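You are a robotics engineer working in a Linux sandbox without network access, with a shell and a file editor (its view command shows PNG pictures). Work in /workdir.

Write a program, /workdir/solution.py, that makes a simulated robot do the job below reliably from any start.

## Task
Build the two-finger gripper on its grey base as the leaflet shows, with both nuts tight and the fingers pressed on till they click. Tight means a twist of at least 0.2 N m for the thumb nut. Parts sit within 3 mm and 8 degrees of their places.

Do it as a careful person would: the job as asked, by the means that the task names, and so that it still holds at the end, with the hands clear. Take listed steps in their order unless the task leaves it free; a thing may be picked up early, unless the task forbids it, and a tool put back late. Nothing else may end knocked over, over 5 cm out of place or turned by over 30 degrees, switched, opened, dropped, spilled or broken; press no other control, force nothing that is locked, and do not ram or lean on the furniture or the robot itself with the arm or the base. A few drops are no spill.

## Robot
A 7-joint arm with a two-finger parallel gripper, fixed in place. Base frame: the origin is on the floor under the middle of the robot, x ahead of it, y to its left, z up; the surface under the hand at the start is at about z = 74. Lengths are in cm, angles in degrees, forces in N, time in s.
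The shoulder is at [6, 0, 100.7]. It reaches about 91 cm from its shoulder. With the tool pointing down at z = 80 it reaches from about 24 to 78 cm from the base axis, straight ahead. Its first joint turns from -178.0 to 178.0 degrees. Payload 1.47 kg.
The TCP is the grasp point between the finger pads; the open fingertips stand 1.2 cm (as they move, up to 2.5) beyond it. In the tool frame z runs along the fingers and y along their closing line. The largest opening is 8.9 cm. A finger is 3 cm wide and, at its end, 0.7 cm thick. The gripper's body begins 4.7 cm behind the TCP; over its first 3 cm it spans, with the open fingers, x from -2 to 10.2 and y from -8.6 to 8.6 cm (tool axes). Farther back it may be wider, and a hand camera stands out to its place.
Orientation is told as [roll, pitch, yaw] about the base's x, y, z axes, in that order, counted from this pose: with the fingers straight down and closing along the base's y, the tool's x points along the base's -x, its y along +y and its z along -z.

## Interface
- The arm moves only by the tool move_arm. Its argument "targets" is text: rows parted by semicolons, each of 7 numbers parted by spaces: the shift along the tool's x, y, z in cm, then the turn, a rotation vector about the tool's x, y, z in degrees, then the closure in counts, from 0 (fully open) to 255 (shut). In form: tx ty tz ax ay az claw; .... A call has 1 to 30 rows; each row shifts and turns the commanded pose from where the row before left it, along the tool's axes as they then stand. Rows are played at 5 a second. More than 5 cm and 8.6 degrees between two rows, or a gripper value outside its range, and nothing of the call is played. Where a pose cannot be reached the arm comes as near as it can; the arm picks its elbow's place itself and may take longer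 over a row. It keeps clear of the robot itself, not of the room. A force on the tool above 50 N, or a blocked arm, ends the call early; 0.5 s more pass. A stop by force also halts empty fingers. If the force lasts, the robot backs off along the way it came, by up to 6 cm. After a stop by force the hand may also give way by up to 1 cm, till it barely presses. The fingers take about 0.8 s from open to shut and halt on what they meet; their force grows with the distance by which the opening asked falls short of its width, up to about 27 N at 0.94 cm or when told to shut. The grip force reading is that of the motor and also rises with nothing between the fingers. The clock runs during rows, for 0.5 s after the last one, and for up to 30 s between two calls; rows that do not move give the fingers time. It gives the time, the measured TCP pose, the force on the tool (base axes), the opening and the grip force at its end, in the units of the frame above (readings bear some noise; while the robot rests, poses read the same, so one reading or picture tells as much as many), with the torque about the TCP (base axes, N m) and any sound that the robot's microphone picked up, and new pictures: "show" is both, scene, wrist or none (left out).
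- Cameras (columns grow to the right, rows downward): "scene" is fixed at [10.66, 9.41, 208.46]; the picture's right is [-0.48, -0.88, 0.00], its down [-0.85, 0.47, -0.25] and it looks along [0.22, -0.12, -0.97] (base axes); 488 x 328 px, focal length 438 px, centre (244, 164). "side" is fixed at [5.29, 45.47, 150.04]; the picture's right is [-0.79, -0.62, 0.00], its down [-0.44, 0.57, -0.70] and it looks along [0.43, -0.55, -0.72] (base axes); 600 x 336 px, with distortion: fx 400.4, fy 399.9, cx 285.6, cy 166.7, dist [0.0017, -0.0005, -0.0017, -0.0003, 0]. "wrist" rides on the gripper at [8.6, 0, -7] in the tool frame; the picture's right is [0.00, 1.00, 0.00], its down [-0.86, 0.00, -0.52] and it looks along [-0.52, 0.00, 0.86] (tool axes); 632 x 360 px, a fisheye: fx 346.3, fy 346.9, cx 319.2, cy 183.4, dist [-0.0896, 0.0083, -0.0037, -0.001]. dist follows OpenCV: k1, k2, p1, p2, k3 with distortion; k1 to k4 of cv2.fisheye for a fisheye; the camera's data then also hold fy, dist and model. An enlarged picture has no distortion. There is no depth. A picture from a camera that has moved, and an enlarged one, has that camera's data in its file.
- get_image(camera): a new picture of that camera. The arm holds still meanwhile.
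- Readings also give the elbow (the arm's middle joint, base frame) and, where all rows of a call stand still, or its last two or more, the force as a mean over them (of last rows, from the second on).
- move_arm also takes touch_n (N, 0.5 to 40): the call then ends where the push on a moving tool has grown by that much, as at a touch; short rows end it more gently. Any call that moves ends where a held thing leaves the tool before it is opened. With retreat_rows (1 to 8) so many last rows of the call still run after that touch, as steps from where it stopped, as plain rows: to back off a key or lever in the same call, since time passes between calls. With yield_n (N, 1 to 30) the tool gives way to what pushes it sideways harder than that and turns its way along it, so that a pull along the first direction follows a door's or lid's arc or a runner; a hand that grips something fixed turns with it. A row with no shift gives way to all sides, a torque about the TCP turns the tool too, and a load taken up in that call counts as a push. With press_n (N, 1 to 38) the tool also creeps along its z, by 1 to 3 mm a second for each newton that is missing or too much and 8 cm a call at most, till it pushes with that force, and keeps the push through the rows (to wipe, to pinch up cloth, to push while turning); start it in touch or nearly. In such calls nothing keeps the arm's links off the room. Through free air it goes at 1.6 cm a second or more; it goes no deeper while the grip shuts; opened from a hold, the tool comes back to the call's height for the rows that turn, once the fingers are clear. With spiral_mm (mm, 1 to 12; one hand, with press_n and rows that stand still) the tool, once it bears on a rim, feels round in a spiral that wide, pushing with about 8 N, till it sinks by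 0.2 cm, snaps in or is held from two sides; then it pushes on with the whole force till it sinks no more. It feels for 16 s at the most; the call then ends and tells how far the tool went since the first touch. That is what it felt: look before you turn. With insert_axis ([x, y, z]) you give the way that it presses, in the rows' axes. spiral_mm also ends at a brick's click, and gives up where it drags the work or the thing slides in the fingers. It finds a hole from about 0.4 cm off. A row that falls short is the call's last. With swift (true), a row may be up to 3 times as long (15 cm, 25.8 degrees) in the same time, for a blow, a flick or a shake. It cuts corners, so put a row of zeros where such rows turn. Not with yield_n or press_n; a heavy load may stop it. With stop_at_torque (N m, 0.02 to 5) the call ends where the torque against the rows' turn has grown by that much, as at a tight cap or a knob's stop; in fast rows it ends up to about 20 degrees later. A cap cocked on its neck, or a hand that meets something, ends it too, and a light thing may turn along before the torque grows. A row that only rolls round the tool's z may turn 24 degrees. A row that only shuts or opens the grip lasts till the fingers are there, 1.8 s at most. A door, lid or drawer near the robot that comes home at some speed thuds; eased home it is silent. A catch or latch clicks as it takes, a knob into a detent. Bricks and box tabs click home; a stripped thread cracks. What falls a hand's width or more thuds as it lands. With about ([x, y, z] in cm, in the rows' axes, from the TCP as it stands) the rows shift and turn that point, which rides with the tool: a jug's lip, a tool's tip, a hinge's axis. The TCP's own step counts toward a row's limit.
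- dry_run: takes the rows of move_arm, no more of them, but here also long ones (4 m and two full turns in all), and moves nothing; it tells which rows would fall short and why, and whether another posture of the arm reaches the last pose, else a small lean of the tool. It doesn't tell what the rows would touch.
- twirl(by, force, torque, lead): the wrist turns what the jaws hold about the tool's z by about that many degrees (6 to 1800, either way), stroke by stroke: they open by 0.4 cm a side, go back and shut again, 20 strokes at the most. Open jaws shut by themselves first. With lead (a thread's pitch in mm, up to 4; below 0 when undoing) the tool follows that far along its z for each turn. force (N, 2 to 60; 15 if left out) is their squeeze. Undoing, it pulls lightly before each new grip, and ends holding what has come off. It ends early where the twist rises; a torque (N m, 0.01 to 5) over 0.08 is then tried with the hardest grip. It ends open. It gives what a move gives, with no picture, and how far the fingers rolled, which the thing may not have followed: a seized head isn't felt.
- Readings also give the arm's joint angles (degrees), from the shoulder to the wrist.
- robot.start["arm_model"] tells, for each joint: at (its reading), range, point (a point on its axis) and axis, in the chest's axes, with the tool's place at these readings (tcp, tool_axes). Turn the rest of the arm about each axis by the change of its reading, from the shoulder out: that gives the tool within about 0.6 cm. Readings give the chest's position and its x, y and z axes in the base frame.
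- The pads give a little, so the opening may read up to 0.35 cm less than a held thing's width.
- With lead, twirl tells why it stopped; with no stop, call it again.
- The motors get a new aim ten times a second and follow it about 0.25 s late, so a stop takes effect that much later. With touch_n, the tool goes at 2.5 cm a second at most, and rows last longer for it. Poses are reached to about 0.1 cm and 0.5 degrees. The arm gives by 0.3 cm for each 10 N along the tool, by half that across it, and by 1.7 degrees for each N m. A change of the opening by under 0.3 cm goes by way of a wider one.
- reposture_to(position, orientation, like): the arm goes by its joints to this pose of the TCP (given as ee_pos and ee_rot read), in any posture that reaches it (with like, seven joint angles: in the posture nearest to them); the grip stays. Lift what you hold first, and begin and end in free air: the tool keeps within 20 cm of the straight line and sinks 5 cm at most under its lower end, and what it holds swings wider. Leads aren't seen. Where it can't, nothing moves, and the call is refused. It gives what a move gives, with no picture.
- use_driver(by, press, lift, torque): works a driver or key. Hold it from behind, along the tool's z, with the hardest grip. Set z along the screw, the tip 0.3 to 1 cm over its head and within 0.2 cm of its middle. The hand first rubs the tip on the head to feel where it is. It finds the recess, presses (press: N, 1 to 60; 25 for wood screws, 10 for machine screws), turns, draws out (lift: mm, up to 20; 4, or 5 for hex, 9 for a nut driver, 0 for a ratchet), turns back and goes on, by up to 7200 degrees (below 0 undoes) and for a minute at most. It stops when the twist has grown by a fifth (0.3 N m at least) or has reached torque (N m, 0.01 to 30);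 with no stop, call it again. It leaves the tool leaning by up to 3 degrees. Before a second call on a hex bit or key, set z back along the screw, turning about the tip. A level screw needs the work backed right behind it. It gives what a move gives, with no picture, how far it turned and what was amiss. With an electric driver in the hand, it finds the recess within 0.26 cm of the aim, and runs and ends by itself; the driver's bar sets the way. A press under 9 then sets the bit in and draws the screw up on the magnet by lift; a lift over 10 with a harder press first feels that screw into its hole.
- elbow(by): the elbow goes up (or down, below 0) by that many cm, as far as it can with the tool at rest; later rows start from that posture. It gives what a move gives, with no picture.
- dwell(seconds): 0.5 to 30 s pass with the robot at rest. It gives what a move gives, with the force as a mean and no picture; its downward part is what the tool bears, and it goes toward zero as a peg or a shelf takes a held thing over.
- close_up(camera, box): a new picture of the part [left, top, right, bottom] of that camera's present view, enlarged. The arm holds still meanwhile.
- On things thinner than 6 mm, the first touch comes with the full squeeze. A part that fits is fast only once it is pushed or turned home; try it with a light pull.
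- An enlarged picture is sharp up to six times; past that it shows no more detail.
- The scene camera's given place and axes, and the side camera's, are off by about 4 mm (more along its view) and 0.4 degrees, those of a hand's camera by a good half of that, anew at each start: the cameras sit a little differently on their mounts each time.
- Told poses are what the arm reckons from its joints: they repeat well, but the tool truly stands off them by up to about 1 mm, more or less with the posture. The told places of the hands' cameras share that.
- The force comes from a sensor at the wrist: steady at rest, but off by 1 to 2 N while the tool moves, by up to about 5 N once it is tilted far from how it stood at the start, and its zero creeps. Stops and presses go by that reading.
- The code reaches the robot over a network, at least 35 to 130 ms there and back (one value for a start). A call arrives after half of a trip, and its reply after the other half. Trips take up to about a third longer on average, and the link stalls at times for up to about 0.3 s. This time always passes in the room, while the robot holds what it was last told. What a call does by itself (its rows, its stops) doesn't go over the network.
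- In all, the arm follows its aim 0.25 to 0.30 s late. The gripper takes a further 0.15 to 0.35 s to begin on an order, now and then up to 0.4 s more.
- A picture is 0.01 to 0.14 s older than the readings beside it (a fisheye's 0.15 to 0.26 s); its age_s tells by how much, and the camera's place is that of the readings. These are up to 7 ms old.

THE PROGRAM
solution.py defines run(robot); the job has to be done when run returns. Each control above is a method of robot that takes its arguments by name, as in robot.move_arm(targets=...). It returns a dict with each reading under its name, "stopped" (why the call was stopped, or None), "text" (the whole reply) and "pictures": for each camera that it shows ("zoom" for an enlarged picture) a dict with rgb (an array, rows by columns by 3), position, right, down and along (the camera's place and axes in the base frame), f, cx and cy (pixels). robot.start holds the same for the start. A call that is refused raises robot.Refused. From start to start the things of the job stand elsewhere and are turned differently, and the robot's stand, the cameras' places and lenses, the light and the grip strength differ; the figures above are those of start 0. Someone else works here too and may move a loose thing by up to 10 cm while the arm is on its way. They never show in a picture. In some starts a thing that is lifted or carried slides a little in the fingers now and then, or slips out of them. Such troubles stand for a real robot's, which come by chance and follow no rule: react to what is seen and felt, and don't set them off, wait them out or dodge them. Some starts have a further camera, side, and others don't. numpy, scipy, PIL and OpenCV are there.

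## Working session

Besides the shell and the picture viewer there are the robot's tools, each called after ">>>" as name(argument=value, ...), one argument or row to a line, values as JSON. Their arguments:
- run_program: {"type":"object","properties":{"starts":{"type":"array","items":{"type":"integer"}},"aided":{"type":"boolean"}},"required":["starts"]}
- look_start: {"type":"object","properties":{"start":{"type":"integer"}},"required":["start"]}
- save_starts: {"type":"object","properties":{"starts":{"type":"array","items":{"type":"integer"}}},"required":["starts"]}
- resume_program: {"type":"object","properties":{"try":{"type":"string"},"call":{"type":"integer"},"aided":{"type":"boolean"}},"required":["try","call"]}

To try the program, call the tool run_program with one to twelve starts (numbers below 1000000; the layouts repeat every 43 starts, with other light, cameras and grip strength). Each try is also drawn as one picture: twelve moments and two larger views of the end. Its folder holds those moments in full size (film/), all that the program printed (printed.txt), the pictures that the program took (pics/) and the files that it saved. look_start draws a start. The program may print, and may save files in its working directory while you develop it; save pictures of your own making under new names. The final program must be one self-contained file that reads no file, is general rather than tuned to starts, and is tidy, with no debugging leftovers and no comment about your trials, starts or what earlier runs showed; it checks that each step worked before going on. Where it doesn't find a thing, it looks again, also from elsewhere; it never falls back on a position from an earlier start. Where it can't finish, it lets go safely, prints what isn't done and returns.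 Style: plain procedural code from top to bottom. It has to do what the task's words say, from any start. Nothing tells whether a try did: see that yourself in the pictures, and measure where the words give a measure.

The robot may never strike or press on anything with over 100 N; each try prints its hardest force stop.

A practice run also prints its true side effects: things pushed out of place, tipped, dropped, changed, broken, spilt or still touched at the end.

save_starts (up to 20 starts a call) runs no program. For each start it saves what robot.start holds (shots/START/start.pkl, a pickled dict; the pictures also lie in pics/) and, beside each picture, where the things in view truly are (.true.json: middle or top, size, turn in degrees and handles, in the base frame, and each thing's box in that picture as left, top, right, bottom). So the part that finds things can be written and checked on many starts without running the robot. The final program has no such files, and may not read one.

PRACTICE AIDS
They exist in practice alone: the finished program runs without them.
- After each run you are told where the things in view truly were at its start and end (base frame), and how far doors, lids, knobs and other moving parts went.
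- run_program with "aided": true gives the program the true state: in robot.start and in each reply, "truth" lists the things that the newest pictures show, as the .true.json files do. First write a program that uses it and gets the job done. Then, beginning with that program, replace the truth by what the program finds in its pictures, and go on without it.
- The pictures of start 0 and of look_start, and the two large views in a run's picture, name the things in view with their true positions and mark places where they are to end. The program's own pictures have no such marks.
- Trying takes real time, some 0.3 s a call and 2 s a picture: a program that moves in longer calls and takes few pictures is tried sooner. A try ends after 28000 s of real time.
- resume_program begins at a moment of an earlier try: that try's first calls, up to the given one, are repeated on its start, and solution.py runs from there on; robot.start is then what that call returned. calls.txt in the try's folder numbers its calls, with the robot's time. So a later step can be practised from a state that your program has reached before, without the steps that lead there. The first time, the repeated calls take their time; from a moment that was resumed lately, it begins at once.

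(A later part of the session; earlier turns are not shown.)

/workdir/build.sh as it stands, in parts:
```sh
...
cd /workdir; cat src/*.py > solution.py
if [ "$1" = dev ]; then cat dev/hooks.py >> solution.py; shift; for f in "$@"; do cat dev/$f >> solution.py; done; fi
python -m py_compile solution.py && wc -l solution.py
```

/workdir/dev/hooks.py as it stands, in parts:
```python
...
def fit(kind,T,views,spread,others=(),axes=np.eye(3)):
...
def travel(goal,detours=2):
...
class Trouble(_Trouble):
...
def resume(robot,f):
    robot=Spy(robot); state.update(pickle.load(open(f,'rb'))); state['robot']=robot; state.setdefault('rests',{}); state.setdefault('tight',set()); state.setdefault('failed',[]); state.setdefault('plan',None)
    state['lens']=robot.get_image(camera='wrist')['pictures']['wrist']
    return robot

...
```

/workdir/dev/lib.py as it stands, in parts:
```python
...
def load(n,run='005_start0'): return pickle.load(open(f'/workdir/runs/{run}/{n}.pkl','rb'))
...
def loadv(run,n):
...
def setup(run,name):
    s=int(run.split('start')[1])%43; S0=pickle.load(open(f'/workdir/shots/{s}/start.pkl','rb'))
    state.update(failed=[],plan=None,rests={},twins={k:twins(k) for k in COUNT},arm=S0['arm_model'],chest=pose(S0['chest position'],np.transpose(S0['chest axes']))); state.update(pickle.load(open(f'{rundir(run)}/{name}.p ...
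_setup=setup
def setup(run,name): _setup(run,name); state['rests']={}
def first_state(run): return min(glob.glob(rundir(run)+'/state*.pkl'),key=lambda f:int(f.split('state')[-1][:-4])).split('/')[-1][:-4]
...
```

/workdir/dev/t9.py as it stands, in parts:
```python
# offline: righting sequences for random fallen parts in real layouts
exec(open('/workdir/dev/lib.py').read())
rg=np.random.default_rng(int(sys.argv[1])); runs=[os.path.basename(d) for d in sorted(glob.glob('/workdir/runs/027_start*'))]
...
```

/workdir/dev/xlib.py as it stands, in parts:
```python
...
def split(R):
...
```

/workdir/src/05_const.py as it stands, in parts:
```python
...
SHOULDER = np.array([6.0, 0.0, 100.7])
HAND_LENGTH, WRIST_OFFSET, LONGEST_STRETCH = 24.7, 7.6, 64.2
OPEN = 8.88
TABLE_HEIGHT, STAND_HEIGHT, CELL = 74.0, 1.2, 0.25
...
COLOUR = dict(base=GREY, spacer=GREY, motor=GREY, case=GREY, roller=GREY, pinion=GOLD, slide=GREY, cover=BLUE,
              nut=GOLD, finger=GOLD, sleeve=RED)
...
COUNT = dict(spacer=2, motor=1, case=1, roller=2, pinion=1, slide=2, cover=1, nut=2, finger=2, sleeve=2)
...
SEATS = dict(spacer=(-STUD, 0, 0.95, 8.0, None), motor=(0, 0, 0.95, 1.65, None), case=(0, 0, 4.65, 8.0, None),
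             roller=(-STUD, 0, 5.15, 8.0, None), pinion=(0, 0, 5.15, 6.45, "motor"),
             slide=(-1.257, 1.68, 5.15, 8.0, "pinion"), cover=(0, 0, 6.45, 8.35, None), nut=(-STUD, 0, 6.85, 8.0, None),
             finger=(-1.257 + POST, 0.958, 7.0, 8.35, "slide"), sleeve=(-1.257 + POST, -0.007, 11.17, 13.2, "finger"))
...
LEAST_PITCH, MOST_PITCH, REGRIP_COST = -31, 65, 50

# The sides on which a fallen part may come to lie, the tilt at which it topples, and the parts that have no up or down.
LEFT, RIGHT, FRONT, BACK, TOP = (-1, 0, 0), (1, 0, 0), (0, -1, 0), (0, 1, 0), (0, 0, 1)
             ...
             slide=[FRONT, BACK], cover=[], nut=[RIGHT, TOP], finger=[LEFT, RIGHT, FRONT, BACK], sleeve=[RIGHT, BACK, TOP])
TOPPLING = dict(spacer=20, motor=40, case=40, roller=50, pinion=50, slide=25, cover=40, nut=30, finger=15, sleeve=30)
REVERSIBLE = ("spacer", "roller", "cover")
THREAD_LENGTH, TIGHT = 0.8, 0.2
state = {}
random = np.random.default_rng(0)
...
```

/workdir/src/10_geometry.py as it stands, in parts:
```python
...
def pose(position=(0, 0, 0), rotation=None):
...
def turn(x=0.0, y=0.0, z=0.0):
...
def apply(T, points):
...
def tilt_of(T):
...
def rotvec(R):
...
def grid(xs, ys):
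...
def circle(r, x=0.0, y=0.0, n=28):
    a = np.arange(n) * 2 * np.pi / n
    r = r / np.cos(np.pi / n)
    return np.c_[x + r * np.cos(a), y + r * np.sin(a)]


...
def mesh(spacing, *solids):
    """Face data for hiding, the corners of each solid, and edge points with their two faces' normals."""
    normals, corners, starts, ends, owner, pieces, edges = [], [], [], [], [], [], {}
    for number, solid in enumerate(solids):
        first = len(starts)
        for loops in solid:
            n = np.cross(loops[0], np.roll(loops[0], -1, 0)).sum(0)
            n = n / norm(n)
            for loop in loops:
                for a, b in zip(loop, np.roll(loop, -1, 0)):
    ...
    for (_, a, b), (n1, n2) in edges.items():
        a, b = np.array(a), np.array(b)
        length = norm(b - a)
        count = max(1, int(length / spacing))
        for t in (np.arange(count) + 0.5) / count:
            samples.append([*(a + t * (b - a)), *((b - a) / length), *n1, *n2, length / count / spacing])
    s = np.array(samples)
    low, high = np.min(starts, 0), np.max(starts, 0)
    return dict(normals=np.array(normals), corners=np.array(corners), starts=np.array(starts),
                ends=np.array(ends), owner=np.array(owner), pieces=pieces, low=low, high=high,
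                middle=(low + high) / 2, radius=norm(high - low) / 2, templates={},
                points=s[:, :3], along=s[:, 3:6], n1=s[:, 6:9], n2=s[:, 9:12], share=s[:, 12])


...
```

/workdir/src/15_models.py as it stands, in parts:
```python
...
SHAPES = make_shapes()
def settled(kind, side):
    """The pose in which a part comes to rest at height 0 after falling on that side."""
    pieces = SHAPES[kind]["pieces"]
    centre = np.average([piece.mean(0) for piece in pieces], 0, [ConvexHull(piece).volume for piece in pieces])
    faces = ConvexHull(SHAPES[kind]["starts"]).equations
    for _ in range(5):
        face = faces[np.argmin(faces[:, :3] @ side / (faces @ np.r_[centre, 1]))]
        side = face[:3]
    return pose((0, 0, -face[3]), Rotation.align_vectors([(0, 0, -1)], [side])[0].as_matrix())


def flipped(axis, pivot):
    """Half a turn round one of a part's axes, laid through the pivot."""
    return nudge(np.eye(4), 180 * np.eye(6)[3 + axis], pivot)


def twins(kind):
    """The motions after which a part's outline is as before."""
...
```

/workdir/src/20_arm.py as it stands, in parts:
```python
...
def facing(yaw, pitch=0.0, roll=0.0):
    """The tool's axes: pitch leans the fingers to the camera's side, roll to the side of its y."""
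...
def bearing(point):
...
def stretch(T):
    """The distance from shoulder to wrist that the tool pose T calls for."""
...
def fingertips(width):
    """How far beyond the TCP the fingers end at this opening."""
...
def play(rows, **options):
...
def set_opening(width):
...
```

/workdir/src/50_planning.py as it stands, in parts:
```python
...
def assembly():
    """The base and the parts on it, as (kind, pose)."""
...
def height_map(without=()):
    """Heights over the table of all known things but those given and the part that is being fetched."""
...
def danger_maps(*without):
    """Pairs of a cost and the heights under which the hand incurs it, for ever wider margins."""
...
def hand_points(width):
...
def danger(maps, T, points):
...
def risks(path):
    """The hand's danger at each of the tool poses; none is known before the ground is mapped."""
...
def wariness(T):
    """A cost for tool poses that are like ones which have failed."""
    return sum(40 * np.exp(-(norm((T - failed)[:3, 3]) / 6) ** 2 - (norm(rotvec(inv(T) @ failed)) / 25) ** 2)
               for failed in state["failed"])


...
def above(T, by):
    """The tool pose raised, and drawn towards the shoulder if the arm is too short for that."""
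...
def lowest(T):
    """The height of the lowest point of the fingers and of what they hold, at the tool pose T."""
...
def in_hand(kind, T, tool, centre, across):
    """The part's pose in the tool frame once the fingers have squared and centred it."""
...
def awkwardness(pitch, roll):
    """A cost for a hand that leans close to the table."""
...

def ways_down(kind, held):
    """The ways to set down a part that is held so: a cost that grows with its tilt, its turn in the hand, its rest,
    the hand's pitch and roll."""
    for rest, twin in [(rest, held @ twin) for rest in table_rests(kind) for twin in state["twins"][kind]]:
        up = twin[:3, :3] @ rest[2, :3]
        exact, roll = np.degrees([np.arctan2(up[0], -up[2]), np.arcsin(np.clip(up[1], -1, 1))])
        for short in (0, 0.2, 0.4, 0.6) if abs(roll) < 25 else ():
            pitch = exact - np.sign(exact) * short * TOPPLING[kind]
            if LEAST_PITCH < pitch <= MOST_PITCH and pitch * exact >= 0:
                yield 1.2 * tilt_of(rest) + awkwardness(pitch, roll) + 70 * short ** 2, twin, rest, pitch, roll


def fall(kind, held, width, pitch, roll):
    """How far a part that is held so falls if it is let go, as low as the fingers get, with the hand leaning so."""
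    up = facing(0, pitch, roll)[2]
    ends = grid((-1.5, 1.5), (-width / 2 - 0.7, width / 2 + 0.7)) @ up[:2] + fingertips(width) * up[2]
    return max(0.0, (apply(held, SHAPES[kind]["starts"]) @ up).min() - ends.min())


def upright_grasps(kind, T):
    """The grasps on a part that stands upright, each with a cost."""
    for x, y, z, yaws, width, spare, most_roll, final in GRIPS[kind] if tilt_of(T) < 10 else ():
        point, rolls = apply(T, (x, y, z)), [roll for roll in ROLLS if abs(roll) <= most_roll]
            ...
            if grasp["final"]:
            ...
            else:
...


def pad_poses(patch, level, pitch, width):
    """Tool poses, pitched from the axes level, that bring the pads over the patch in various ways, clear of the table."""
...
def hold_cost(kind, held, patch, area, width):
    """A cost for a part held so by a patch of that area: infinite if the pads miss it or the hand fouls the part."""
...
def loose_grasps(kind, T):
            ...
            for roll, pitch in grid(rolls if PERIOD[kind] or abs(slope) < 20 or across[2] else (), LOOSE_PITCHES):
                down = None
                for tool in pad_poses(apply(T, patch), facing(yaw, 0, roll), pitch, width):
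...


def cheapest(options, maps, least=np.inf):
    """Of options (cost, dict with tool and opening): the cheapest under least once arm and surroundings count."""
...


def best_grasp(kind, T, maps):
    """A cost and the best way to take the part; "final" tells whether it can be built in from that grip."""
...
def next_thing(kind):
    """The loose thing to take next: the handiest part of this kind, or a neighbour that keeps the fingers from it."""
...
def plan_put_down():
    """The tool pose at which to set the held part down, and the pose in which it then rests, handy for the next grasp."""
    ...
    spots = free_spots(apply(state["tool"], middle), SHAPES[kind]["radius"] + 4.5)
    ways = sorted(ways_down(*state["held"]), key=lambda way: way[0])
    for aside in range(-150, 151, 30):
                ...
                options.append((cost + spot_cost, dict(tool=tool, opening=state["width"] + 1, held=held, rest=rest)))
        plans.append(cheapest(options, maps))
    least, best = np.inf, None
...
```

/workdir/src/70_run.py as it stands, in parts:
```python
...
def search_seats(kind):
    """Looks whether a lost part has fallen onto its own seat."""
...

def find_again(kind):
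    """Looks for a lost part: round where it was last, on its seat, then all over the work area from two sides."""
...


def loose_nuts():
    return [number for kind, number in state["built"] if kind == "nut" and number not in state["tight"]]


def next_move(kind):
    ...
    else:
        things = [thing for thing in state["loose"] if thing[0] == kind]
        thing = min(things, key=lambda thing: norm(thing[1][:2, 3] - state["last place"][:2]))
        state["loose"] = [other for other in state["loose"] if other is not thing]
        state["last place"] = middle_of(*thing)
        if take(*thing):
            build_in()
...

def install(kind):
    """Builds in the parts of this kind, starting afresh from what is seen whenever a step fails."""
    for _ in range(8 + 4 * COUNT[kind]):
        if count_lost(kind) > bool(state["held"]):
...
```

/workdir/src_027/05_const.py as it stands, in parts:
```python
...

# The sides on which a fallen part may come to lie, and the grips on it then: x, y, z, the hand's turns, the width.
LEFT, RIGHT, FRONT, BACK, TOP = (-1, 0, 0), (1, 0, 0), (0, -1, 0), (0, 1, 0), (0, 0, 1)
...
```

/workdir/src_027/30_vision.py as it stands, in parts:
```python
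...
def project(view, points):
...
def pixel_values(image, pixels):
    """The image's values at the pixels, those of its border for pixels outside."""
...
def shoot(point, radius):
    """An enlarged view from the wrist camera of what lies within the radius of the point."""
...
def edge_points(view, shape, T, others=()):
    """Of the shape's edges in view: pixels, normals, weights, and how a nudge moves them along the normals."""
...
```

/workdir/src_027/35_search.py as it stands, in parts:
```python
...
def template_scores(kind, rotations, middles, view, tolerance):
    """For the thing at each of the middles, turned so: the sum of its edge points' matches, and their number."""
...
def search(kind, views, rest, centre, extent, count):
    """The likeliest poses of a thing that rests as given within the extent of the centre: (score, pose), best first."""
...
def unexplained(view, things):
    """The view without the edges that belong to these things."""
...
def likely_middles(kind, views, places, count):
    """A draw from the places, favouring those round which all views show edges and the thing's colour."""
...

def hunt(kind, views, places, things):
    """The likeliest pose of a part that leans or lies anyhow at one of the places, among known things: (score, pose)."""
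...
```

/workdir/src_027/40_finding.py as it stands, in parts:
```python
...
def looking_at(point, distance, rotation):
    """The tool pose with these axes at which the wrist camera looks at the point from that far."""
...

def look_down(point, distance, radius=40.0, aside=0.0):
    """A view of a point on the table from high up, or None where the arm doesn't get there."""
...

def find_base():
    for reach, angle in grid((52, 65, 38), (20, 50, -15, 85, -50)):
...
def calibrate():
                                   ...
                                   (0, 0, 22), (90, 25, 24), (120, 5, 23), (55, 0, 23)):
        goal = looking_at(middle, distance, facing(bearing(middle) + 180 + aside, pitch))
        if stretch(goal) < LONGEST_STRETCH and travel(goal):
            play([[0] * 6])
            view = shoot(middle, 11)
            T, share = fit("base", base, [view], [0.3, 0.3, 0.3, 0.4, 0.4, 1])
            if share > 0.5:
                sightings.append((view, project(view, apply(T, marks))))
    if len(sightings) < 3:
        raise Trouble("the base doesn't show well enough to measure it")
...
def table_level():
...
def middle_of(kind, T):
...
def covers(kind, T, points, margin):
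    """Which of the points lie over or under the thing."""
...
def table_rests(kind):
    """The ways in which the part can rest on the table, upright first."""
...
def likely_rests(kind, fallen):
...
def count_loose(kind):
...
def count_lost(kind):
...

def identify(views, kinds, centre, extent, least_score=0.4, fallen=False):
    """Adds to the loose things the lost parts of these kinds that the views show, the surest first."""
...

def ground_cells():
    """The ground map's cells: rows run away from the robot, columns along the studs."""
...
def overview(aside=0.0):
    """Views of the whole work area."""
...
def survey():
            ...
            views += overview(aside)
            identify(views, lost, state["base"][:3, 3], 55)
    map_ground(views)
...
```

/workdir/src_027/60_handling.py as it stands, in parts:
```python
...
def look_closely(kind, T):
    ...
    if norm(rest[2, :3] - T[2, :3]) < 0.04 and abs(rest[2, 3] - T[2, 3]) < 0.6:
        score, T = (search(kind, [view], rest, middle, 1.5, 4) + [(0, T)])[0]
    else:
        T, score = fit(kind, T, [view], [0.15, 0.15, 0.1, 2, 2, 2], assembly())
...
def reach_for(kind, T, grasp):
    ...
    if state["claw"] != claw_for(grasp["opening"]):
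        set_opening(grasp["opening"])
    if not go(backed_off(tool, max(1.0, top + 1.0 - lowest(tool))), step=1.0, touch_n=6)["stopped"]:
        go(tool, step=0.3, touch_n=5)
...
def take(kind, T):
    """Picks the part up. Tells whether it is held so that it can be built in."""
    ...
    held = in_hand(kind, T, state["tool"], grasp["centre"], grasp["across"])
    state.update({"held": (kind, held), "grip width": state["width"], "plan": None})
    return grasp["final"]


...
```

```bash
cd /workdir; cat > dev/ed.py <<'E'
def sub(f,a,b,n=1):
    f='/workdir/'+f; s=open(f).read(); assert s.count(a)>=1,(f,a); open(f,'w').write(s.replace(a,b) if n==0 else s.replace(a,b,n))
def between(f,a,b,new):
    f='/workdir/'+f; s=open(f).read(); i=s.index(a); j=s.index(b,i) if b else len(s); open(f,'w').write(s[:i]+new+s[j:])
E
python - <<'E'
exec(open('dev/ed.py').read())
between('src/05_const.py','TOPPLING =','REVERSIBLE','')
sub('src/05_const.py','may come to lie, the tilt at which it topples, and','may come to lie, and')
sub('src/10_geometry.py','''    return dict(normals=''','''    centre = np.average([piece.mean(0) for piece in pieces], 0, [ConvexHull(piece).volume for piece in pieces])
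    return dict(normals=''')
sub('src/10_geometry.py','middle=(low + high) / 2, radius','middle=(low + high) / 2, centre=centre, radius')
sub('src/10_geometry.py','the corners of each solid, and edge','the corners of each solid, the centre of mass, and edge')
between('src/15_models.py','    pieces = SHAPES','    faces = Conv','')
sub('src/15_models.py','np.r_[centre, 1]','np.r_[SHAPES[kind]["centre"], 1]')
sub('src/15_models.py','def flipped','''def toppling(kind, up, way):
    """The tilts at which a part that rests with this side up topples towards and away from the way."""
    points = SHAPES[kind]["starts"] - SHAPES[kind]["centre"]
    depths = -points @ up
    support = points[depths > depths.max() - 0.03] @ way
    return np.degrees(np.arctan2([support.max(), -support.min()], depths.max())).clip(5, 60)


def flipped''')
f='src/50_planning.py'
between(f,'def ways_down','def upright_grasps','''def ways_down(kind, held):
    """The ways to set down a part that is held so, each with a cost that grows with its tilt and its risk to topple."""
    for rest, twin in [(rest, held @ twin) for rest in table_rests(kind) for twin in state["twins"][kind]]:
        up = twin[:3, :3] @ rest[2, :3]
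        exact, roll = np.degrees([np.arctan2(up[0], -up[2]), np.arcsin(np.clip(up[1], -1, 1))])
        if abs(roll) < 25 and LEAST_PITCH - 36 < exact < MOST_PITCH + 36:
            limits = toppling(kind, rest[2, :3], np.copysign(1, exact) * np.cross(rest[2, :3], twin[1, :3]))
            for short in (0, 0.2, 0.4, 0.6):
                pitch = exact - np.copysign(short * limits[0], exact)
                if LEAST_PITCH < pitch <= MOST_PITCH and pitch * exact >= 0:
                    yield dict(cost=1.2 * tilt_of(rest) + awkwardness(pitch, roll) + 80 * short ** 2, held=twin,
                               rest=rest, level=facing(0, pitch, roll), wobble=(1 + 3 * short) * 500 / limits.min())


def down_cost(kind, held, width, way):
    """The way's cost, with that for the part's fall if the fingers reach the table first."""
    up = way["level"][2]
    ends = grid((-1.5, 1.5), (-width / 2 - 0.7, width / 2 + 0.7)) @ up[:2] + fingertips(width) * up[2]
    return way["cost"] + way["wobble"] * max(0, (apply(held, SHAPES[kind]["starts"]) @ up).min() - ends.min())


''')
between(f,'                down = None','def cheapest','''                ways = None
                for tool in pad_poses(apply(T, patch), facing(yaw, 0, roll), pitch, width):
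                    held = in_hand(kind, T, tool, centre, across)
                    cost = hold_cost(kind, held, apply(inv(held) @ inv(tool) @ T, patch), length * height, width)
                    if cost < np.inf:
                        ways = ways or sorted(ways_down(kind, held), key=lambda way: way["cost"])[:4]
                        cost += min((down_cost(kind, held, width, way) for way in ways), default=np.inf)
                        yield (cost + REGRIP_COST + awkwardness(pitch, roll) + 0.5 * abs(slope - roll),
                               dict(tool=tool, width=width, opening=min(OPEN, width + 1.3), centre=centre,
                                    across=across, final=False))


''')
between(f,'    ways = sorted(ways_down(*state','        plans.append','''    ways = [(down_cost(*state["held"], state["width"], way), way) for way in ways_down(*state["held"])]
    for aside in range(-150, 151, 30):
        options = []
        for cost, way in sorted(ways, key=lambda item: item[0])[:5]:
            height = table_level() - lowest(pose(rotation=way["level"]))
            for spot_cost, spot in spots:
                rotation = turn(z=bearing(spot) + 180 + aside) @ way["level"]
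                tool = pose(np.r_[(spot - rotation @ middle)[:2], height], rotation)
                options.append((cost + spot_cost, dict(way, tool=tool, opening=state["width"] + 1)))
''')
E
cd dev; python t9.py 2
```

```text
start3 spacer rest1 tilt 90 at [-9.  4.]: | roller c93 w1.86 p14 r0 d38 -> p14 r0 d0 fall 0.00 tilt 0->0 at [-15.  13.] | spacer c110 w1.6 p-22 r0 d2 -> p64 r-0 d5 fall 0.00 tilt 4->0 at [-18.   5.] | spacer c-0 w1.6 p0 r0 d0 FINAL [3s]
start14 motor rest1 tilt 90 at [ -4. -11.]: | motor c114 w4.22 p0 r0 d3 -> p61 r-0 d0 fall 0.00 tilt 29->0 at [ 10. -15.] | motor c2 w4.22 p0 r0 d0 FINAL [1s]
start16 case rest1 tilt 90 at [ 15. -14.]: | case c104 w5.66 p60 r0 d0 -> p-18 r-0 d0 fall 0.00 tilt 12->0 at [ 40. -10.] | case c2 w5.66 p0 r0 d0 FINAL [2s]
start12 case rest2 tilt 180 at [-19.   9.]: | case c208 w5.66 p-30 r0 d0 -> p60 r0 d0 fall 0.00 tilt 90->90 at [-28.   7.] | case c105 w5.66 p-12 r0 d0 -> p54 r0 d0 fall 0.00 tilt 24->0 at [-28.   8.] | case c1 w5.66 p0 r0 d0 FINAL [5s]
start14 roller rest1 tilt 90 at [-20.  -6.]: | roller c117 w1.86 p0 r0 d2 -> p60 r-0 d3 fall 0.00 tilt 30->0 at [-20.  -2.] | roller c0 w1.86 p0 r0 d0 FINAL [1s]
start14 pinion rest1 tilt 90 at [  1. -16.]: | pinion c139 w2.75 p0 r0 d20 -> p56 r-0 d0 fall 0.21 tilt 34->0 at [ 10. -15.] | pinion c2 w1.7 p0 r0 d0 FINAL [3s]
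start6 pinion rest2 tilt 180 at [-3. -8.]: | pinion c227 w2.75 p60 r0 d10 -> p-30 r0 d3 fall 0.00 tilt 90->90 at [ -2. -12.] | pinion c103 w2.75 p45 r0 d2 -> p-23 r-0 d0 fall 0.00 tilt 22->0 at [ -3. -15.] | pinion c2 w1.7 p0 r0 d0 FINAL [6s]
start12 slide rest1 tilt 90 at [-9.  7.]: | slide c171 w7.35 p0 r0 d4 -> p0 r-0 d0 fall 0.58 tilt 90->90 at [-16.   8.] | slide c132 w7.35 p-30 r0 d0 -> p60 r-0 d0 fall 1.31 tilt 0->0 at [-15. -12.] | slide c3 w0.81 p0 r0 d0 FINAL [4s]
start14 slide rest2 tilt 90 at [-19. -11.]: | slide c114 w7.35 p60 r0 d3 -> p-9 r0 d0 fall 0.66 tilt 21->0 at [-18. -12.] | slide c1 w0.81 p0 r0 d0 FINAL [1s]
start0 nut rest1 tilt 90 at [7. 7.]: | nut c104 w2.55 p-22 r0 d2 -> p62 r0 d0 fall 0.00 tilt 6->0 at [15. -5.] | nut c0 w2.55 p0 r0 d0 FINAL [1s]
start12 nut rest2 tilt 180 at [-20.   8.]: | nut c226 w2.55 p60 r0 d0 -> p-8 r6 d0 fall 0.00 tilt 111->90 at [-21.   8.] | nut c104 w2.55 p-22 r0 d0 -> p62 r0 d2 fall 0.00 tilt 6->0 at [-20.   8.] | nut c0 w2.55 p0 r0 d0 FINAL [4s]
start3 finger rest1 tilt 97 at [-18. -10.]: | finger c132 w1.61 p-30 r0 d9 -> p63 r-0 d0 fall 0.00 tilt 4->0 at [-25.  -2.] | finger c0 w1.61 p0 r0 d0 FINAL [1s]
start0 finger rest2 tilt 97 at [-20.   6.]: | finger c118 w1.61 p60 r0 d2 -> p-28 r0 d0 fall 0.00 tilt 9->0 at [-20.   3.] | finger c0 w1.61 p0 r0 d0 FINAL [1s]
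start16 finger rest3 tilt 90 at [  9. -11.]: | finger c102 w0.8 p-12 r0 d2 -> p64 r-0 d0 fall 0.00 tilt 14->0 at [ 15. -10.] | finger c1 w1.61 p0 r0 d0 FINAL [1s]
start18 finger rest4 tilt 113 at [-17. -16.]: | finger c128 w0.8 p-30 r0 d0 -> p59 r-0 d0 fall 0.00 tilt 23->0 at [-23. -10.] | finger c2 w1.61 p0 r0 d0 FINAL [1s]
start14 sleeve rest1 tilt 90 at [  8. -11.]: | sleeve c111 w2.3 p-22 r0 d10 -> p63 r-0 d0 fall 0.00 tilt 5->0 at [  8. -12.] | sleeve c1 w2.3 p0 r0 d0 FINAL [1s]
start12 sleeve rest2 tilt 90 at [ 14. -13.]: | sleeve c99 w1.5 p-12 r0 d2 -> p63 r-0 d0 fall 0.00 tilt 15->0 at [ 10. -10.] | sleeve c2 w2.3 p0 r0 d0 FINAL [1s]
start16 sleeve rest3 tilt 180 at [ 20. -10.]: | sleeve c202 w1.5 p-22 r0 d0 -> p62 r0 d0 fall 0.00 tilt 96->90 at [ 20. -11.] | sleeve c93 w1.5 p-22 r0 d0 -> p61 r-0 d0 fall 0.00 tilt 7->0 at [ 20. -10.] | sleeve c1 w2.3 p0 r0 d0 FINAL [2s]
```

```bash
cd /workdir; python - <<'E'
exec(open('dev/ed.py').read())
sub('src/10_geometry.py','a = np.arange(n) * 2 * np.pi / n','a = (np.arange(n) + 0.5) * 2 * np.pi / n')
f='src/35_search.py'
between(f,'def hunt',None,'''def evolve(kind, views, places):
    """The poses, at first drawn at random round the places and then bettered, that match the views best."""
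    shape, middles = SHAPES[kind], likely_middles(kind, views, places, 40000)
    leans = random.normal(0, 1, (len(middles), 3)) * random.choice([15, 50, 120], (len(middles), 1)) * (1, 1, 0)
    rotations = (Rotation.from_rotvec(leans, degrees=True)
                 * Rotation.from_rotvec(random.uniform(0, 2 * np.pi, (len(middles), 1)) * (0, 0, 1)))
    for keep, step in ((600, 0.6), (400, 0.45), (250, 0.35), (150, 0.25), (80, 0.18), (40, 0.12), (8, 0.1)):
        tolerance = step * (0.4 + 0.08 * shape["radius"])
        hits, counts = np.sum([template_scores(kind, rotations.as_matrix(), middles, view, tolerance)
                               for view in views], 0)
        scores = (hits / (counts + 15 * len(views))).reshape(-1, 40)
        best = (40 * np.arange(len(scores)) + scores.argmax(1))[np.argsort(-scores.max(1))[:keep]]
        moves = (random.normal(0, 0.7 * step, (keep, 40, 6)) * (np.arange(40) > 0)[:, None]).reshape(-1, 6)
        middles = middles[np.repeat(best, 40)] + moves[:, :3]
        rotations = Rotation.from_rotvec(moves[:, 3:] / shape["radius"] ** 0.7) * rotations[np.repeat(best, 40)]
    return [pose(*at) @ pose(-shape["middle"]) for at in zip(middles[::40], rotations[::40].as_matrix())]


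def best_of(found):
    return max(found, key=lambda item: item[0], default=(0, None))


def hunt(kind, views, places, things):
    """The likeliest pose of a part that leans or lies anyhow at one of the places, among known things: (score, pose)."""
    shape, masked = SHAPES[kind], [unexplained(view, things) for view in views]

    def refined(T):
        T = fit(kind, T, views, [0.2] * 3 + [14 / shape["radius"]] * 3, things)[0]
        own, whole = [sum(edge_points(view, shape, T, others)[2].sum() for view in group)
                      for group, others in ((masked, things), (views, ()))]
        return fit(kind, T, masked, [0.01] * 6, things)[1] * min(1, 2.5 * own / (whole + 1)), T

    score, T = best_of(map(refined, evolve(kind, masked, places)))
    pivots = [shape["middle"]] + [piece.mean(0) for piece in shape["pieces"][:2]]
    return best_of([(score, T)] + [refined(T @ flipped(axis, pivot)) for pivot in pivots for axis in range(3)])


''')
f='src/40_finding.py'
between(f,'def look_down','def find_base','''def look_from(point, distance, radius, aside, pitch):
    """A view of the point with the hand turned aside and pitched so, or None where the arm doesn't get there."""
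    goal = looking_at(point, distance, facing(bearing(point) + 180 + aside, pitch))
    if stretch(goal) > LONGEST_STRETCH or risks([goal])[0] > 100 or not travel(goal):
        return None
    play([[0] * 6])
    return shoot(point, radius)


def look_down(point, distance, radius=40.0, aside=0.0):
    return look_from(point, distance, radius, aside, np.clip(0.8 * (norm((point - SHOULDER)[:2]) - 30), 0, 45))


def look_round(point, distance, radius):
    """Up to three views of the point from nearly above."""
    views = [look_down(point, distance, radius, aside) for aside in (-55, 0, 55)]
    return [view for view in views if view]


def look_aslant(point, radius):
    """Up to three slanting views of the point, from sides as far apart as the arm allows."""
    views = []
    for side in (-1, 0, 1):
        for aside, pitch in ((120, 0), (90, 0), (60, 15), (55, 30), (40, 45)):
            view = look_from(point, 27, radius, side * aside, pitch)
            if view:
                views.append(view)
                break
    return views


''')
sub(f,'''        goal = looking_at(middle, distance, facing(bearing(middle) + 180 + aside, pitch))
        if stretch(goal) < LONGEST_STRETCH and travel(goal):
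            play([[0] * 6])
            view = shoot(middle, 11)
            T, share = fit("base", base, [view], [0.3, 0.3, 0.3, 0.4, 0.4, 1])
            if share > 0.5:
                sightings.append((view, project(view, apply(T, marks))))
''','''        view = look_from(middle, distance, 11, aside, pitch)
        T, share = fit("base", base, [view] if view else [], [0.3, 0.3, 0.3, 0.4, 0.4, 1])
        if share > 0.5:
            sightings.append((view, project(view, apply(T, marks))))
''')
between(f,'def identify','def ground_cells','''def is_new(kind, T):
    """Whether a part at the pose T stands apart from the known things."""
    return not any(covers(*thing, middle_of(kind, T), 0.3) for thing in [("base", state["base"])] + state["loose"])


def identify(views, kinds):
    """Adds to the loose things the lost parts of these kinds that the views show upright, the surest first."""
    found = [(score, kind, T) for kind in kinds for rest in likely_rests(kind, False)
             for score, T in search(kind, views, rest, state["base"][:3, 3], 55, 3 + 3 * COUNT[kind])]
    for score, kind, T in sorted(found, key=lambda item: -item[0]):
        if score > 0.4 and count_lost(kind) and is_new(kind, T):
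            state["loose"].append((kind, T))


def resting_pose(kind, views, rests, point, extent):
    """The likeliest pose of a part that rests in one of these ways within the extent of the point: (score, pose)."""
    return best_of(item for rest in rests for item in search(kind, views, rest, point, extent, 4)
                   if is_new(kind, item[1]))


''')
sub(f,'identify(views, lost, state["base"][:3, 3], 55)','identify(views, lost)')
s=open('/workdir/'+f).read()
open('/workdir/'+f,'w').write(s.rstrip('\n')+'''


def strange_spots(kind, views):
    """Places on the table where the views show the part's colour and no known thing accounts for it, plainest first."""
    cells, radius = ground_cells() + (0, 0, 0.5), SHAPES[kind]["radius"]
    pieces = [apply(T, piece) for other, T in assembly() + state["loose"] for piece in SHAPES[other]["pieces"]]
    votes, sights = np.zeros((2, *cells.shape[:2]))
    for view in views:
        known, pixels = np.uint8(~view["clear"]), project(view, cells)
        for piece in pieces:
            cv2.fillConvexPoly(known, cv2.convexHull(np.int32(project(view, piece))), 1)
        clear = pixel_values(cv2.dilate(known, np.ones((7, 7))) == 0, pixels)
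        votes += clear & pixel_values(view["colour"] == COLOUR[kind], pixels)
        sights += clear
    weights = np.where(state["table"], 1, 0.25 * (state["ground"] < 1.3) * (state["ground"] > 0))
    share, spots = cv2.GaussianBlur((votes / (sights + 0.5)) ** 3 * weights, (0, 0), 0.35 * radius / CELL), []
    while len(spots) < 3 and share.max() > 0.06:
        spots.append(cells[np.unravel_index(share.argmax(), share.shape)])
        share[norm(cells - spots[-1], axis=2) < radius + 3] = 0
    return spots


def examine(kind, point, extent):
    """The likeliest pose of a lost part within the extent of the point, however it rests or leans: (score, pose)."""
    radius = SHAPES[kind]["radius"]
    views = look_aslant(point, max(5, extent + radius + 1))
    if not views:
        return 0, None
    best = resting_pose(kind, views, likely_rests(kind, True), point, extent)
    if best[0] < 0.72:
        top = np.minimum(height_map(), 12)[norm((ground_cells() - point)[..., :2], axis=2) < extent + radius].max()
        low, high = np.r_[point[:2] - extent, table_level() + 0.3], np.r_[point[:2] + extent, table_level() + top + radius]
        score, T = hunt(kind, views, random.uniform(low, high, (200000, 3)), assembly() + state["loose"])
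        T = T @ flipped(1, SHAPES[kind]["middle"]) if kind in REVERSIBLE and tilt_of(T) > 90 else T
        best = best_of([best, (score - 0.06, T)])
    return best

''')
f='src/60_handling.py'
sub(f,'''        score, T = (search(kind, [view], rest, middle, 1.5, 4) + [(0, T)])[0]
''','''        score, T = resting_pose(kind, [view], [rest], middle, 1.5)
        if score < 0.7:
            other, U = resting_pose(kind, [view], likely_rests(kind, True), middle, 2.5)
            score, T = (other, U) if other > score + 0.1 else (score, T)
''')
sub(f,'''        set_opening(grasp["opening"])
        T = look_closely''','''        set_opening(OPEN if planned[2, 0] > 0.65 else grasp["opening"])
        T = look_closely''')
sub(f,'''"plan": None})
    return grasp["final"]''','''"plan": None})
    state["tried"] += [grasp["tool"]] * (tilt_of(T) > 10)
    return grasp["final"]''')
sub('src/50_planning.py','''like ones which have failed."""
    return sum(40 * np.exp(-(norm((T - failed)[:3, 3]) / 6) ** 2 - (norm(rotvec(inv(T) @ failed)) / 25) ** 2)
               for failed in state["failed"])''','''like ones which have been tried in vain."""
    return sum(40 * np.exp(-(norm((T - tried)[:3, 3]) / 6) ** 2 - (norm(rotvec(inv(T) @ tried)) / 25) ** 2)
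               for tried in state["tried"])''')
f='src/70_run.py'
sub(f,'state["failed"]','state["tried"]'); sub(f,'failed=[]','tried=[]')
between(f,'def find_again','def loose_nuts','''def sightings_of(kind):
    """Searches for a lost part round its last place, then twice all over the work area, the base included."""
    near, base = np.r_[state["last place"][:2], table_level()], apply(state["base"], (0, 0, 4))
    for aside in (None, 0, -40):
        views = look_round(near, 34, 40) if aside is None else overview(aside)
        for spot in strange_spots(kind, views):
            yield examine(kind, spot, 2 + 0.5 * SHAPES[kind]["radius"])
        if aside is not None or norm((near - base)[:2]) < 12:
            search_seats(kind)
            yield examine(kind, base, 9) if count_lost(kind) else (0, None)
        if aside:
            identify(views, [kind])


def find_again(kind):
    """Adds a lost part to the loose things, or to the built ones if it has fallen onto its seat."""
    set_opening(OPEN)
    best, lost = (0, None), count_lost(kind)
    for sighting in sightings_of(kind):
        best = best_of([best, sighting])
        if best[0] > 0.53 or count_lost(kind) < lost:
            break
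    if count_lost(kind) == lost:
        if best[0] < 0.42:
            raise Trouble(f"a {kind} is nowhere to be seen")
        state["loose"].append((kind, best[1]))


''')
between(f,'        things = [thing for thing in state["loose"] if thing[0] == kind]','        state["loose"] = [other','        thing = next_thing(kind)\n')
sub(f,'if take(*thing):','if take(*thing) and thing[0] == kind:')
sub(f,'8 + 4 * COUNT[kind]','14 + 4 * COUNT[kind]')
sub('dev/lib.py','failed=[]','tried=[]'); sub('dev/hooks.py',"state.setdefault('failed',[])","state.setdefault('tried',[]); state['twins']={k:twins(k) for k in COUNT}; state['rests']={}")
E
cat > dev/t10.py <<'E'
# strange_spots on the old find_again views
exec(open('/workdir/dev/lib.py').read()); import re
for d in sorted(glob.glob('/workdir/runs/02[57]_*')):
    run=os.path.basename(d); tags=[(int(f[-7:-4]),pickle.load(open(f,'rb'))['tag']) for f in sorted(glob.glob(d+'/v*.pkl'))]
    fs=[n for (n,t),(m,u) in zip(tags[1:],tags) if t=='find_again' and u!='find_again']
    log=open(d+'/log.txt').read().split('\n'); calls=[]
    for i,l in enumerate(log):
        m=re.match(r'\[.*\] find_again (\w+)',l)
        if m:
            tr=[x for x in log[i:] if 'TRUTH '+m[1] in x][:COUNT[m[1]]]; calls.append((m[1],[re.search(r'\[([^\]]*)\] yaw',x.split('TRUTH')[1])[1] for x in tr]))
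    setup(run,first_state(run)); last=None
    for n,(k,tr) in zip(fs,calls):
        if (k,str(tr)[:12])==last: continue
        last=(k,str(tr)[:12])
        state.update(pickle.load(open(f'{d}/v{n:03d}.pkl','rb'))['st']); vs=[loadv(d,m) for m in range(n,n+3)]
        sp=strange_spots(k,vs); print(run,n,k,[apply(inv(state['base']),p)[:2].round(1).tolist() for p in sp],'truth',[np.round(np.float64(t.split()),1).tolist() for t in tr])
E
cd dev; python t10.py
```

```text
025_start11 40 roller [[-11.5, 2.2], [-8.0, -21.0], [11.3, 18.8]] truth [[-5.7, 0.1, 5.8], [-11.3, 2.4, 0.9]]
025_start13 34 roller [[6.0, -6.8]] truth [[5.7, 0.0, 6.0], [-24.9, -4.8, 0.8]]
025_start15 50 slide [[23.2, 1.5]] truth [[23.2, 1.7, 1.6], [29.8, -16.3, 1.6]]
025_start15 62 cover [[27.0, 14.2], [16.5, 13.0]] truth [[-0.1, 0.1, 6.6]]
025_start15 89 nut [[-14.0, -19.0], [-39.0, -15.5]] truth [[-14.5, -18.7, 1.3], [5.6, 0.0, 8.1]]
025_start15 111 sleeve [[3.2, -15.2]] truth [[3.2, -15.1, 0.7], [-16.1, -9.3, 1.2]]
025_start15 127 sleeve [[-16.7, 0.2]] truth [[1.9, 0.0, 12.4], [-16.9, -0.1, 1.2]]
025_start17 34 case [[-15.8, 1.8]] truth [[-17.6, 3.0, 0.9]]
025_start17 105 sleeve [[0.8, -18.0]] truth [[0.7, -17.9, 1.3], [10.0, -12.1, 1.3]]
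025_start2 59 cover [[13.0, 9.5], [23.5, 10.8]] truth [[0.1, -0.0, 6.7]]
025_start9 59 cover [[22.2, 3.2], [32.8, 2.0]] truth [[-0.1, 0.1, 6.7]]
027_start0 53 slide [[-17.5, -18.8], [-9.8, -21.5], [-15.2, 18.8]] truth [[29.7, -15.2, 1.7], [1.3, 1.2, 7.3]]
027_start12 37 roller [[-15.0, -0.8], [-12.8, 17.2], [-15.3, 22.0]] truth [[-22.0, -17.6, 0.7], [-15.0, -0.6, 1.0]]
027_start14 28 motor [[-21.8, -11.7]] truth [[-0.2, -0.0, 3.8]]
027_start14 37 case [[2.5, 6.5], [-8.2, 6.5], [-11.7, -21.2]] truth [[-0.1, 5.3, 1.8]]
027_start14 62 pinion [] truth [[1.6, 0.4, 6.3]]
027_start16 35 case [[-1.0, 7.2], [9.5, 5.5], [16.5, 20.0]] truth [[0.8, 6.7, 2.0]]
027_start16 70 slide [[-7.7, -21.3], [10.5, 18.8]] truth [[2.6, 2.5, 7.2], [1.1, -1.5, 6.8]]
027_start18 20 spacer [[3.5, 12.8], [-7.2, -21.2], [13.3, 22.0]] truth [[3.4, 12.8, 0.9], [-34.2, -12.3, 1.9]]
027_start18 25 spacer [[42.2, -10.5], [57.5, -12.2]] truth [[42.2, -10.2, 0.9], [-34.2, -12.3, 1.9]]
027_start18 31 spacer [[43.0, -11.0], [57.5, -12.5]] truth [[43.1, -10.9, 0.9], [-34.2, -12.3, 1.9]]
027_start18 37 spacer [[43.0, -11.0], [57.5, -12.7]] truth [[43.2, -10.9, 0.9], [-34.2, -12.3, 1.9]]
027_start18 44 spacer [[52.2, -17.5], [57.5, -12.2], [57.5, -17.5]] truth [[52.2, -17.3, 0.9], [-34.2, -12.3, 1.9]]
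027_start18 72 roller [[-22.8, -20.8], [-9.0, -1.0], [-27.3, -20.0]] truth [[-9.0, -0.8, 0.7], [5.5, 0.1, 5.9]]
027_start18 87 slide [[-17.5, -16.8], [-8.8, 19.5]] truth [[22.9, 10.4, 1.7], [0.1, 1.2, 7.4]]
027_start18 116 slide [[26.5, 35.0], [26.5, 27.8]] truth [[1.3, -1.6, 6.9], [0.1, 1.2, 7.4]]
027_start19 49 slide [[-3.5, 8.0], [-16.5, 22.5], [-17.5, -17.5]] truth [[-3.2, 8.9, 0.9], [20.1, -14.7, 1.8]]
027_start19 58 slide [[-10.8, 7.5], [-17.3, -17.7]] truth [[-10.7, 8.2, 0.9], [20.1, -14.7, 1.8]]
027_start19 73 cover [] truth [[0.0, 0.8, 8.8]]
027_start3 30 motor [[-1.0, -14.2]] truth [[-0.8, -13.1, 2.2]]
027_start6 22 spacer [[-0.5, 19.8], [-7.0, 19.2], [-13.8, 18.8]] truth [[-19.2, -20.7, 1.8], [-104.1, -28.4, -73.2]]
```

```bash
cd /workdir; python - <<'E'
exec(open('dev/ed.py').read())
sub('src/40_finding.py','0.35 * radius / CELL','0.5 * radius / CELL'); sub('src/40_finding.py','share.max() > 0.06','share.max() > 0.05')
sub('dev/t7.py',"n=103","n=87")
E
cat > dev/t4.py <<'E'
exec(open('/workdir/dev/lib.py').read())
seen=set()
for d in sorted(glob.glob('/workdir/runs/02[057]_start*'))[::-1]:
    run=os.path.basename(d)
    if run[4:] in seen: continue
    seen.add(run[4:]); setup(run,first_state(run)); state.update(built={},held=None); out=[]; t0=time.time()
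    for kind in SEATS:
      for n in range(COUNT[kind]):
        if not count_loose(kind): out.append('no '+kind); continue
        th=next_thing(kind); state['loose']=[o for o in state['loose'] if o is not th]
        c,g=best_grasp(*th,danger_maps()); tool=g['tool']; dg=danger(danger_maps(),tool,hand_points(g['opening']))
        if not g['final'] or dg>30 or th[0]!=kind:
            o=f"{th[0]}{'' if th[0]==kind else ' FOR '+kind} c{c:.0f} w{g['width']} {leans(tool)} d{dg:.0f}"
            if not g['final']:
                state.update(tool=tool,width=g['width'],held=(th[0],in_hand(*th,tool,g['centre'],g['across'])))
                t,T=plan_put_down(); h=state['held'][1]; state['held']=None
                o+=f" -> {leans(t)} {apply(inv(state['base']),T[:3,3])[:2].round(0)} t{tilt_of(t@h):.0f} next {best_grasp(th[0],T,danger_maps())[0]:.0f}"
            out.append(o)
    print(run[4:],f'{time.time()-t0:.0f}s',' | '.join(out),flush=True)
E
cd dev; (python t4.py > /tmp/t4.txt 2>&1 &) ; python t7.py; sleep 20; cat /tmp/t4.txt
```

```text
slide 0.64 [1.4  1.04 7.24] tilt 32.0 17.4 s
slide 0.34 [2.55 2.36 6.68] tilt 107.0 20.0 s
start6 8s spacer c55 w1.6 p14 r0 d0 -> p14 r-0 [-22.  -5.] t0 next 0 | roller c57 w1.86 p22 r0 d0 -> p22 r0 [-30.  -5.] t0 next 0 | cover c57 w0.385 p0 r0 d0 -> p0 r0 [27. -5.] t0 next 2
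start3 5s 
start19 4s 
start18 4s 
start16 9s case c56 w5.66 p0 r3 d0 -> p0 r0 [ 40. -10.] t0 next 2 | roller c55 w1.86 p14 r0 d0 -> p14 r0 [-25.  -3.] t0 next 0 | cover c56 w0.385 p0 r0 d0 -> p0 r0 [22. -5.] t0 next 2
start14 4s 
start12 5s cover c37 w5.71 p0 r0 d35 | finger c35 w1.61 p0 r0 d34
start0 3s sleeve c37 w2.3 p0 r0 d36
start9 6s case c62 w0.34 p7 r0 d2 -> p7 r0 [-28. -10.] t0 next 1 | cover c61 w0.385 p0 r-3 d0 -> p-0 r-0 [ 17. -10.] t0 next 1 | finger c59 w0.8 p30 r0 d0 -> p30 r-0 [15. -8.] t0 next 1
start2 5s motor c58 w4.22 p22 r0 d0 -> p22 r0 [17. -2.] t0 next 2 | cover c63 w0.385 p0 r-6 d0 -> p0 r-0 [20. -5.] t0 next 2
start17 5s case c55 w5.66 p14 r0 d0 -> p14 r0 [ 40. -10.] t0 next 2 | nut c53 w2.55 p7 r0 d0 -> p7 r0 [-15.   0.] t0 next 0Traceback (most recent call last):
  File "/workdir/dev/t7.py", line 6, in <module>
    d=rundir('027_start18'); n=87; k='slide'; setup('027_start18','state51'); state.update(pickle.load(open(f'{d}/v{n}.pkl','rb'))['st']); vs=[loadv(d,m) for m in range(n,n+3)]
                                                                                                       ~~~~^^^^^^^^^^^^^^^^^^^^^^
FileNotFoundError: [Errno 2] No such file or directory: '/workdir/runs/027_start18/v87.pkl'
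```

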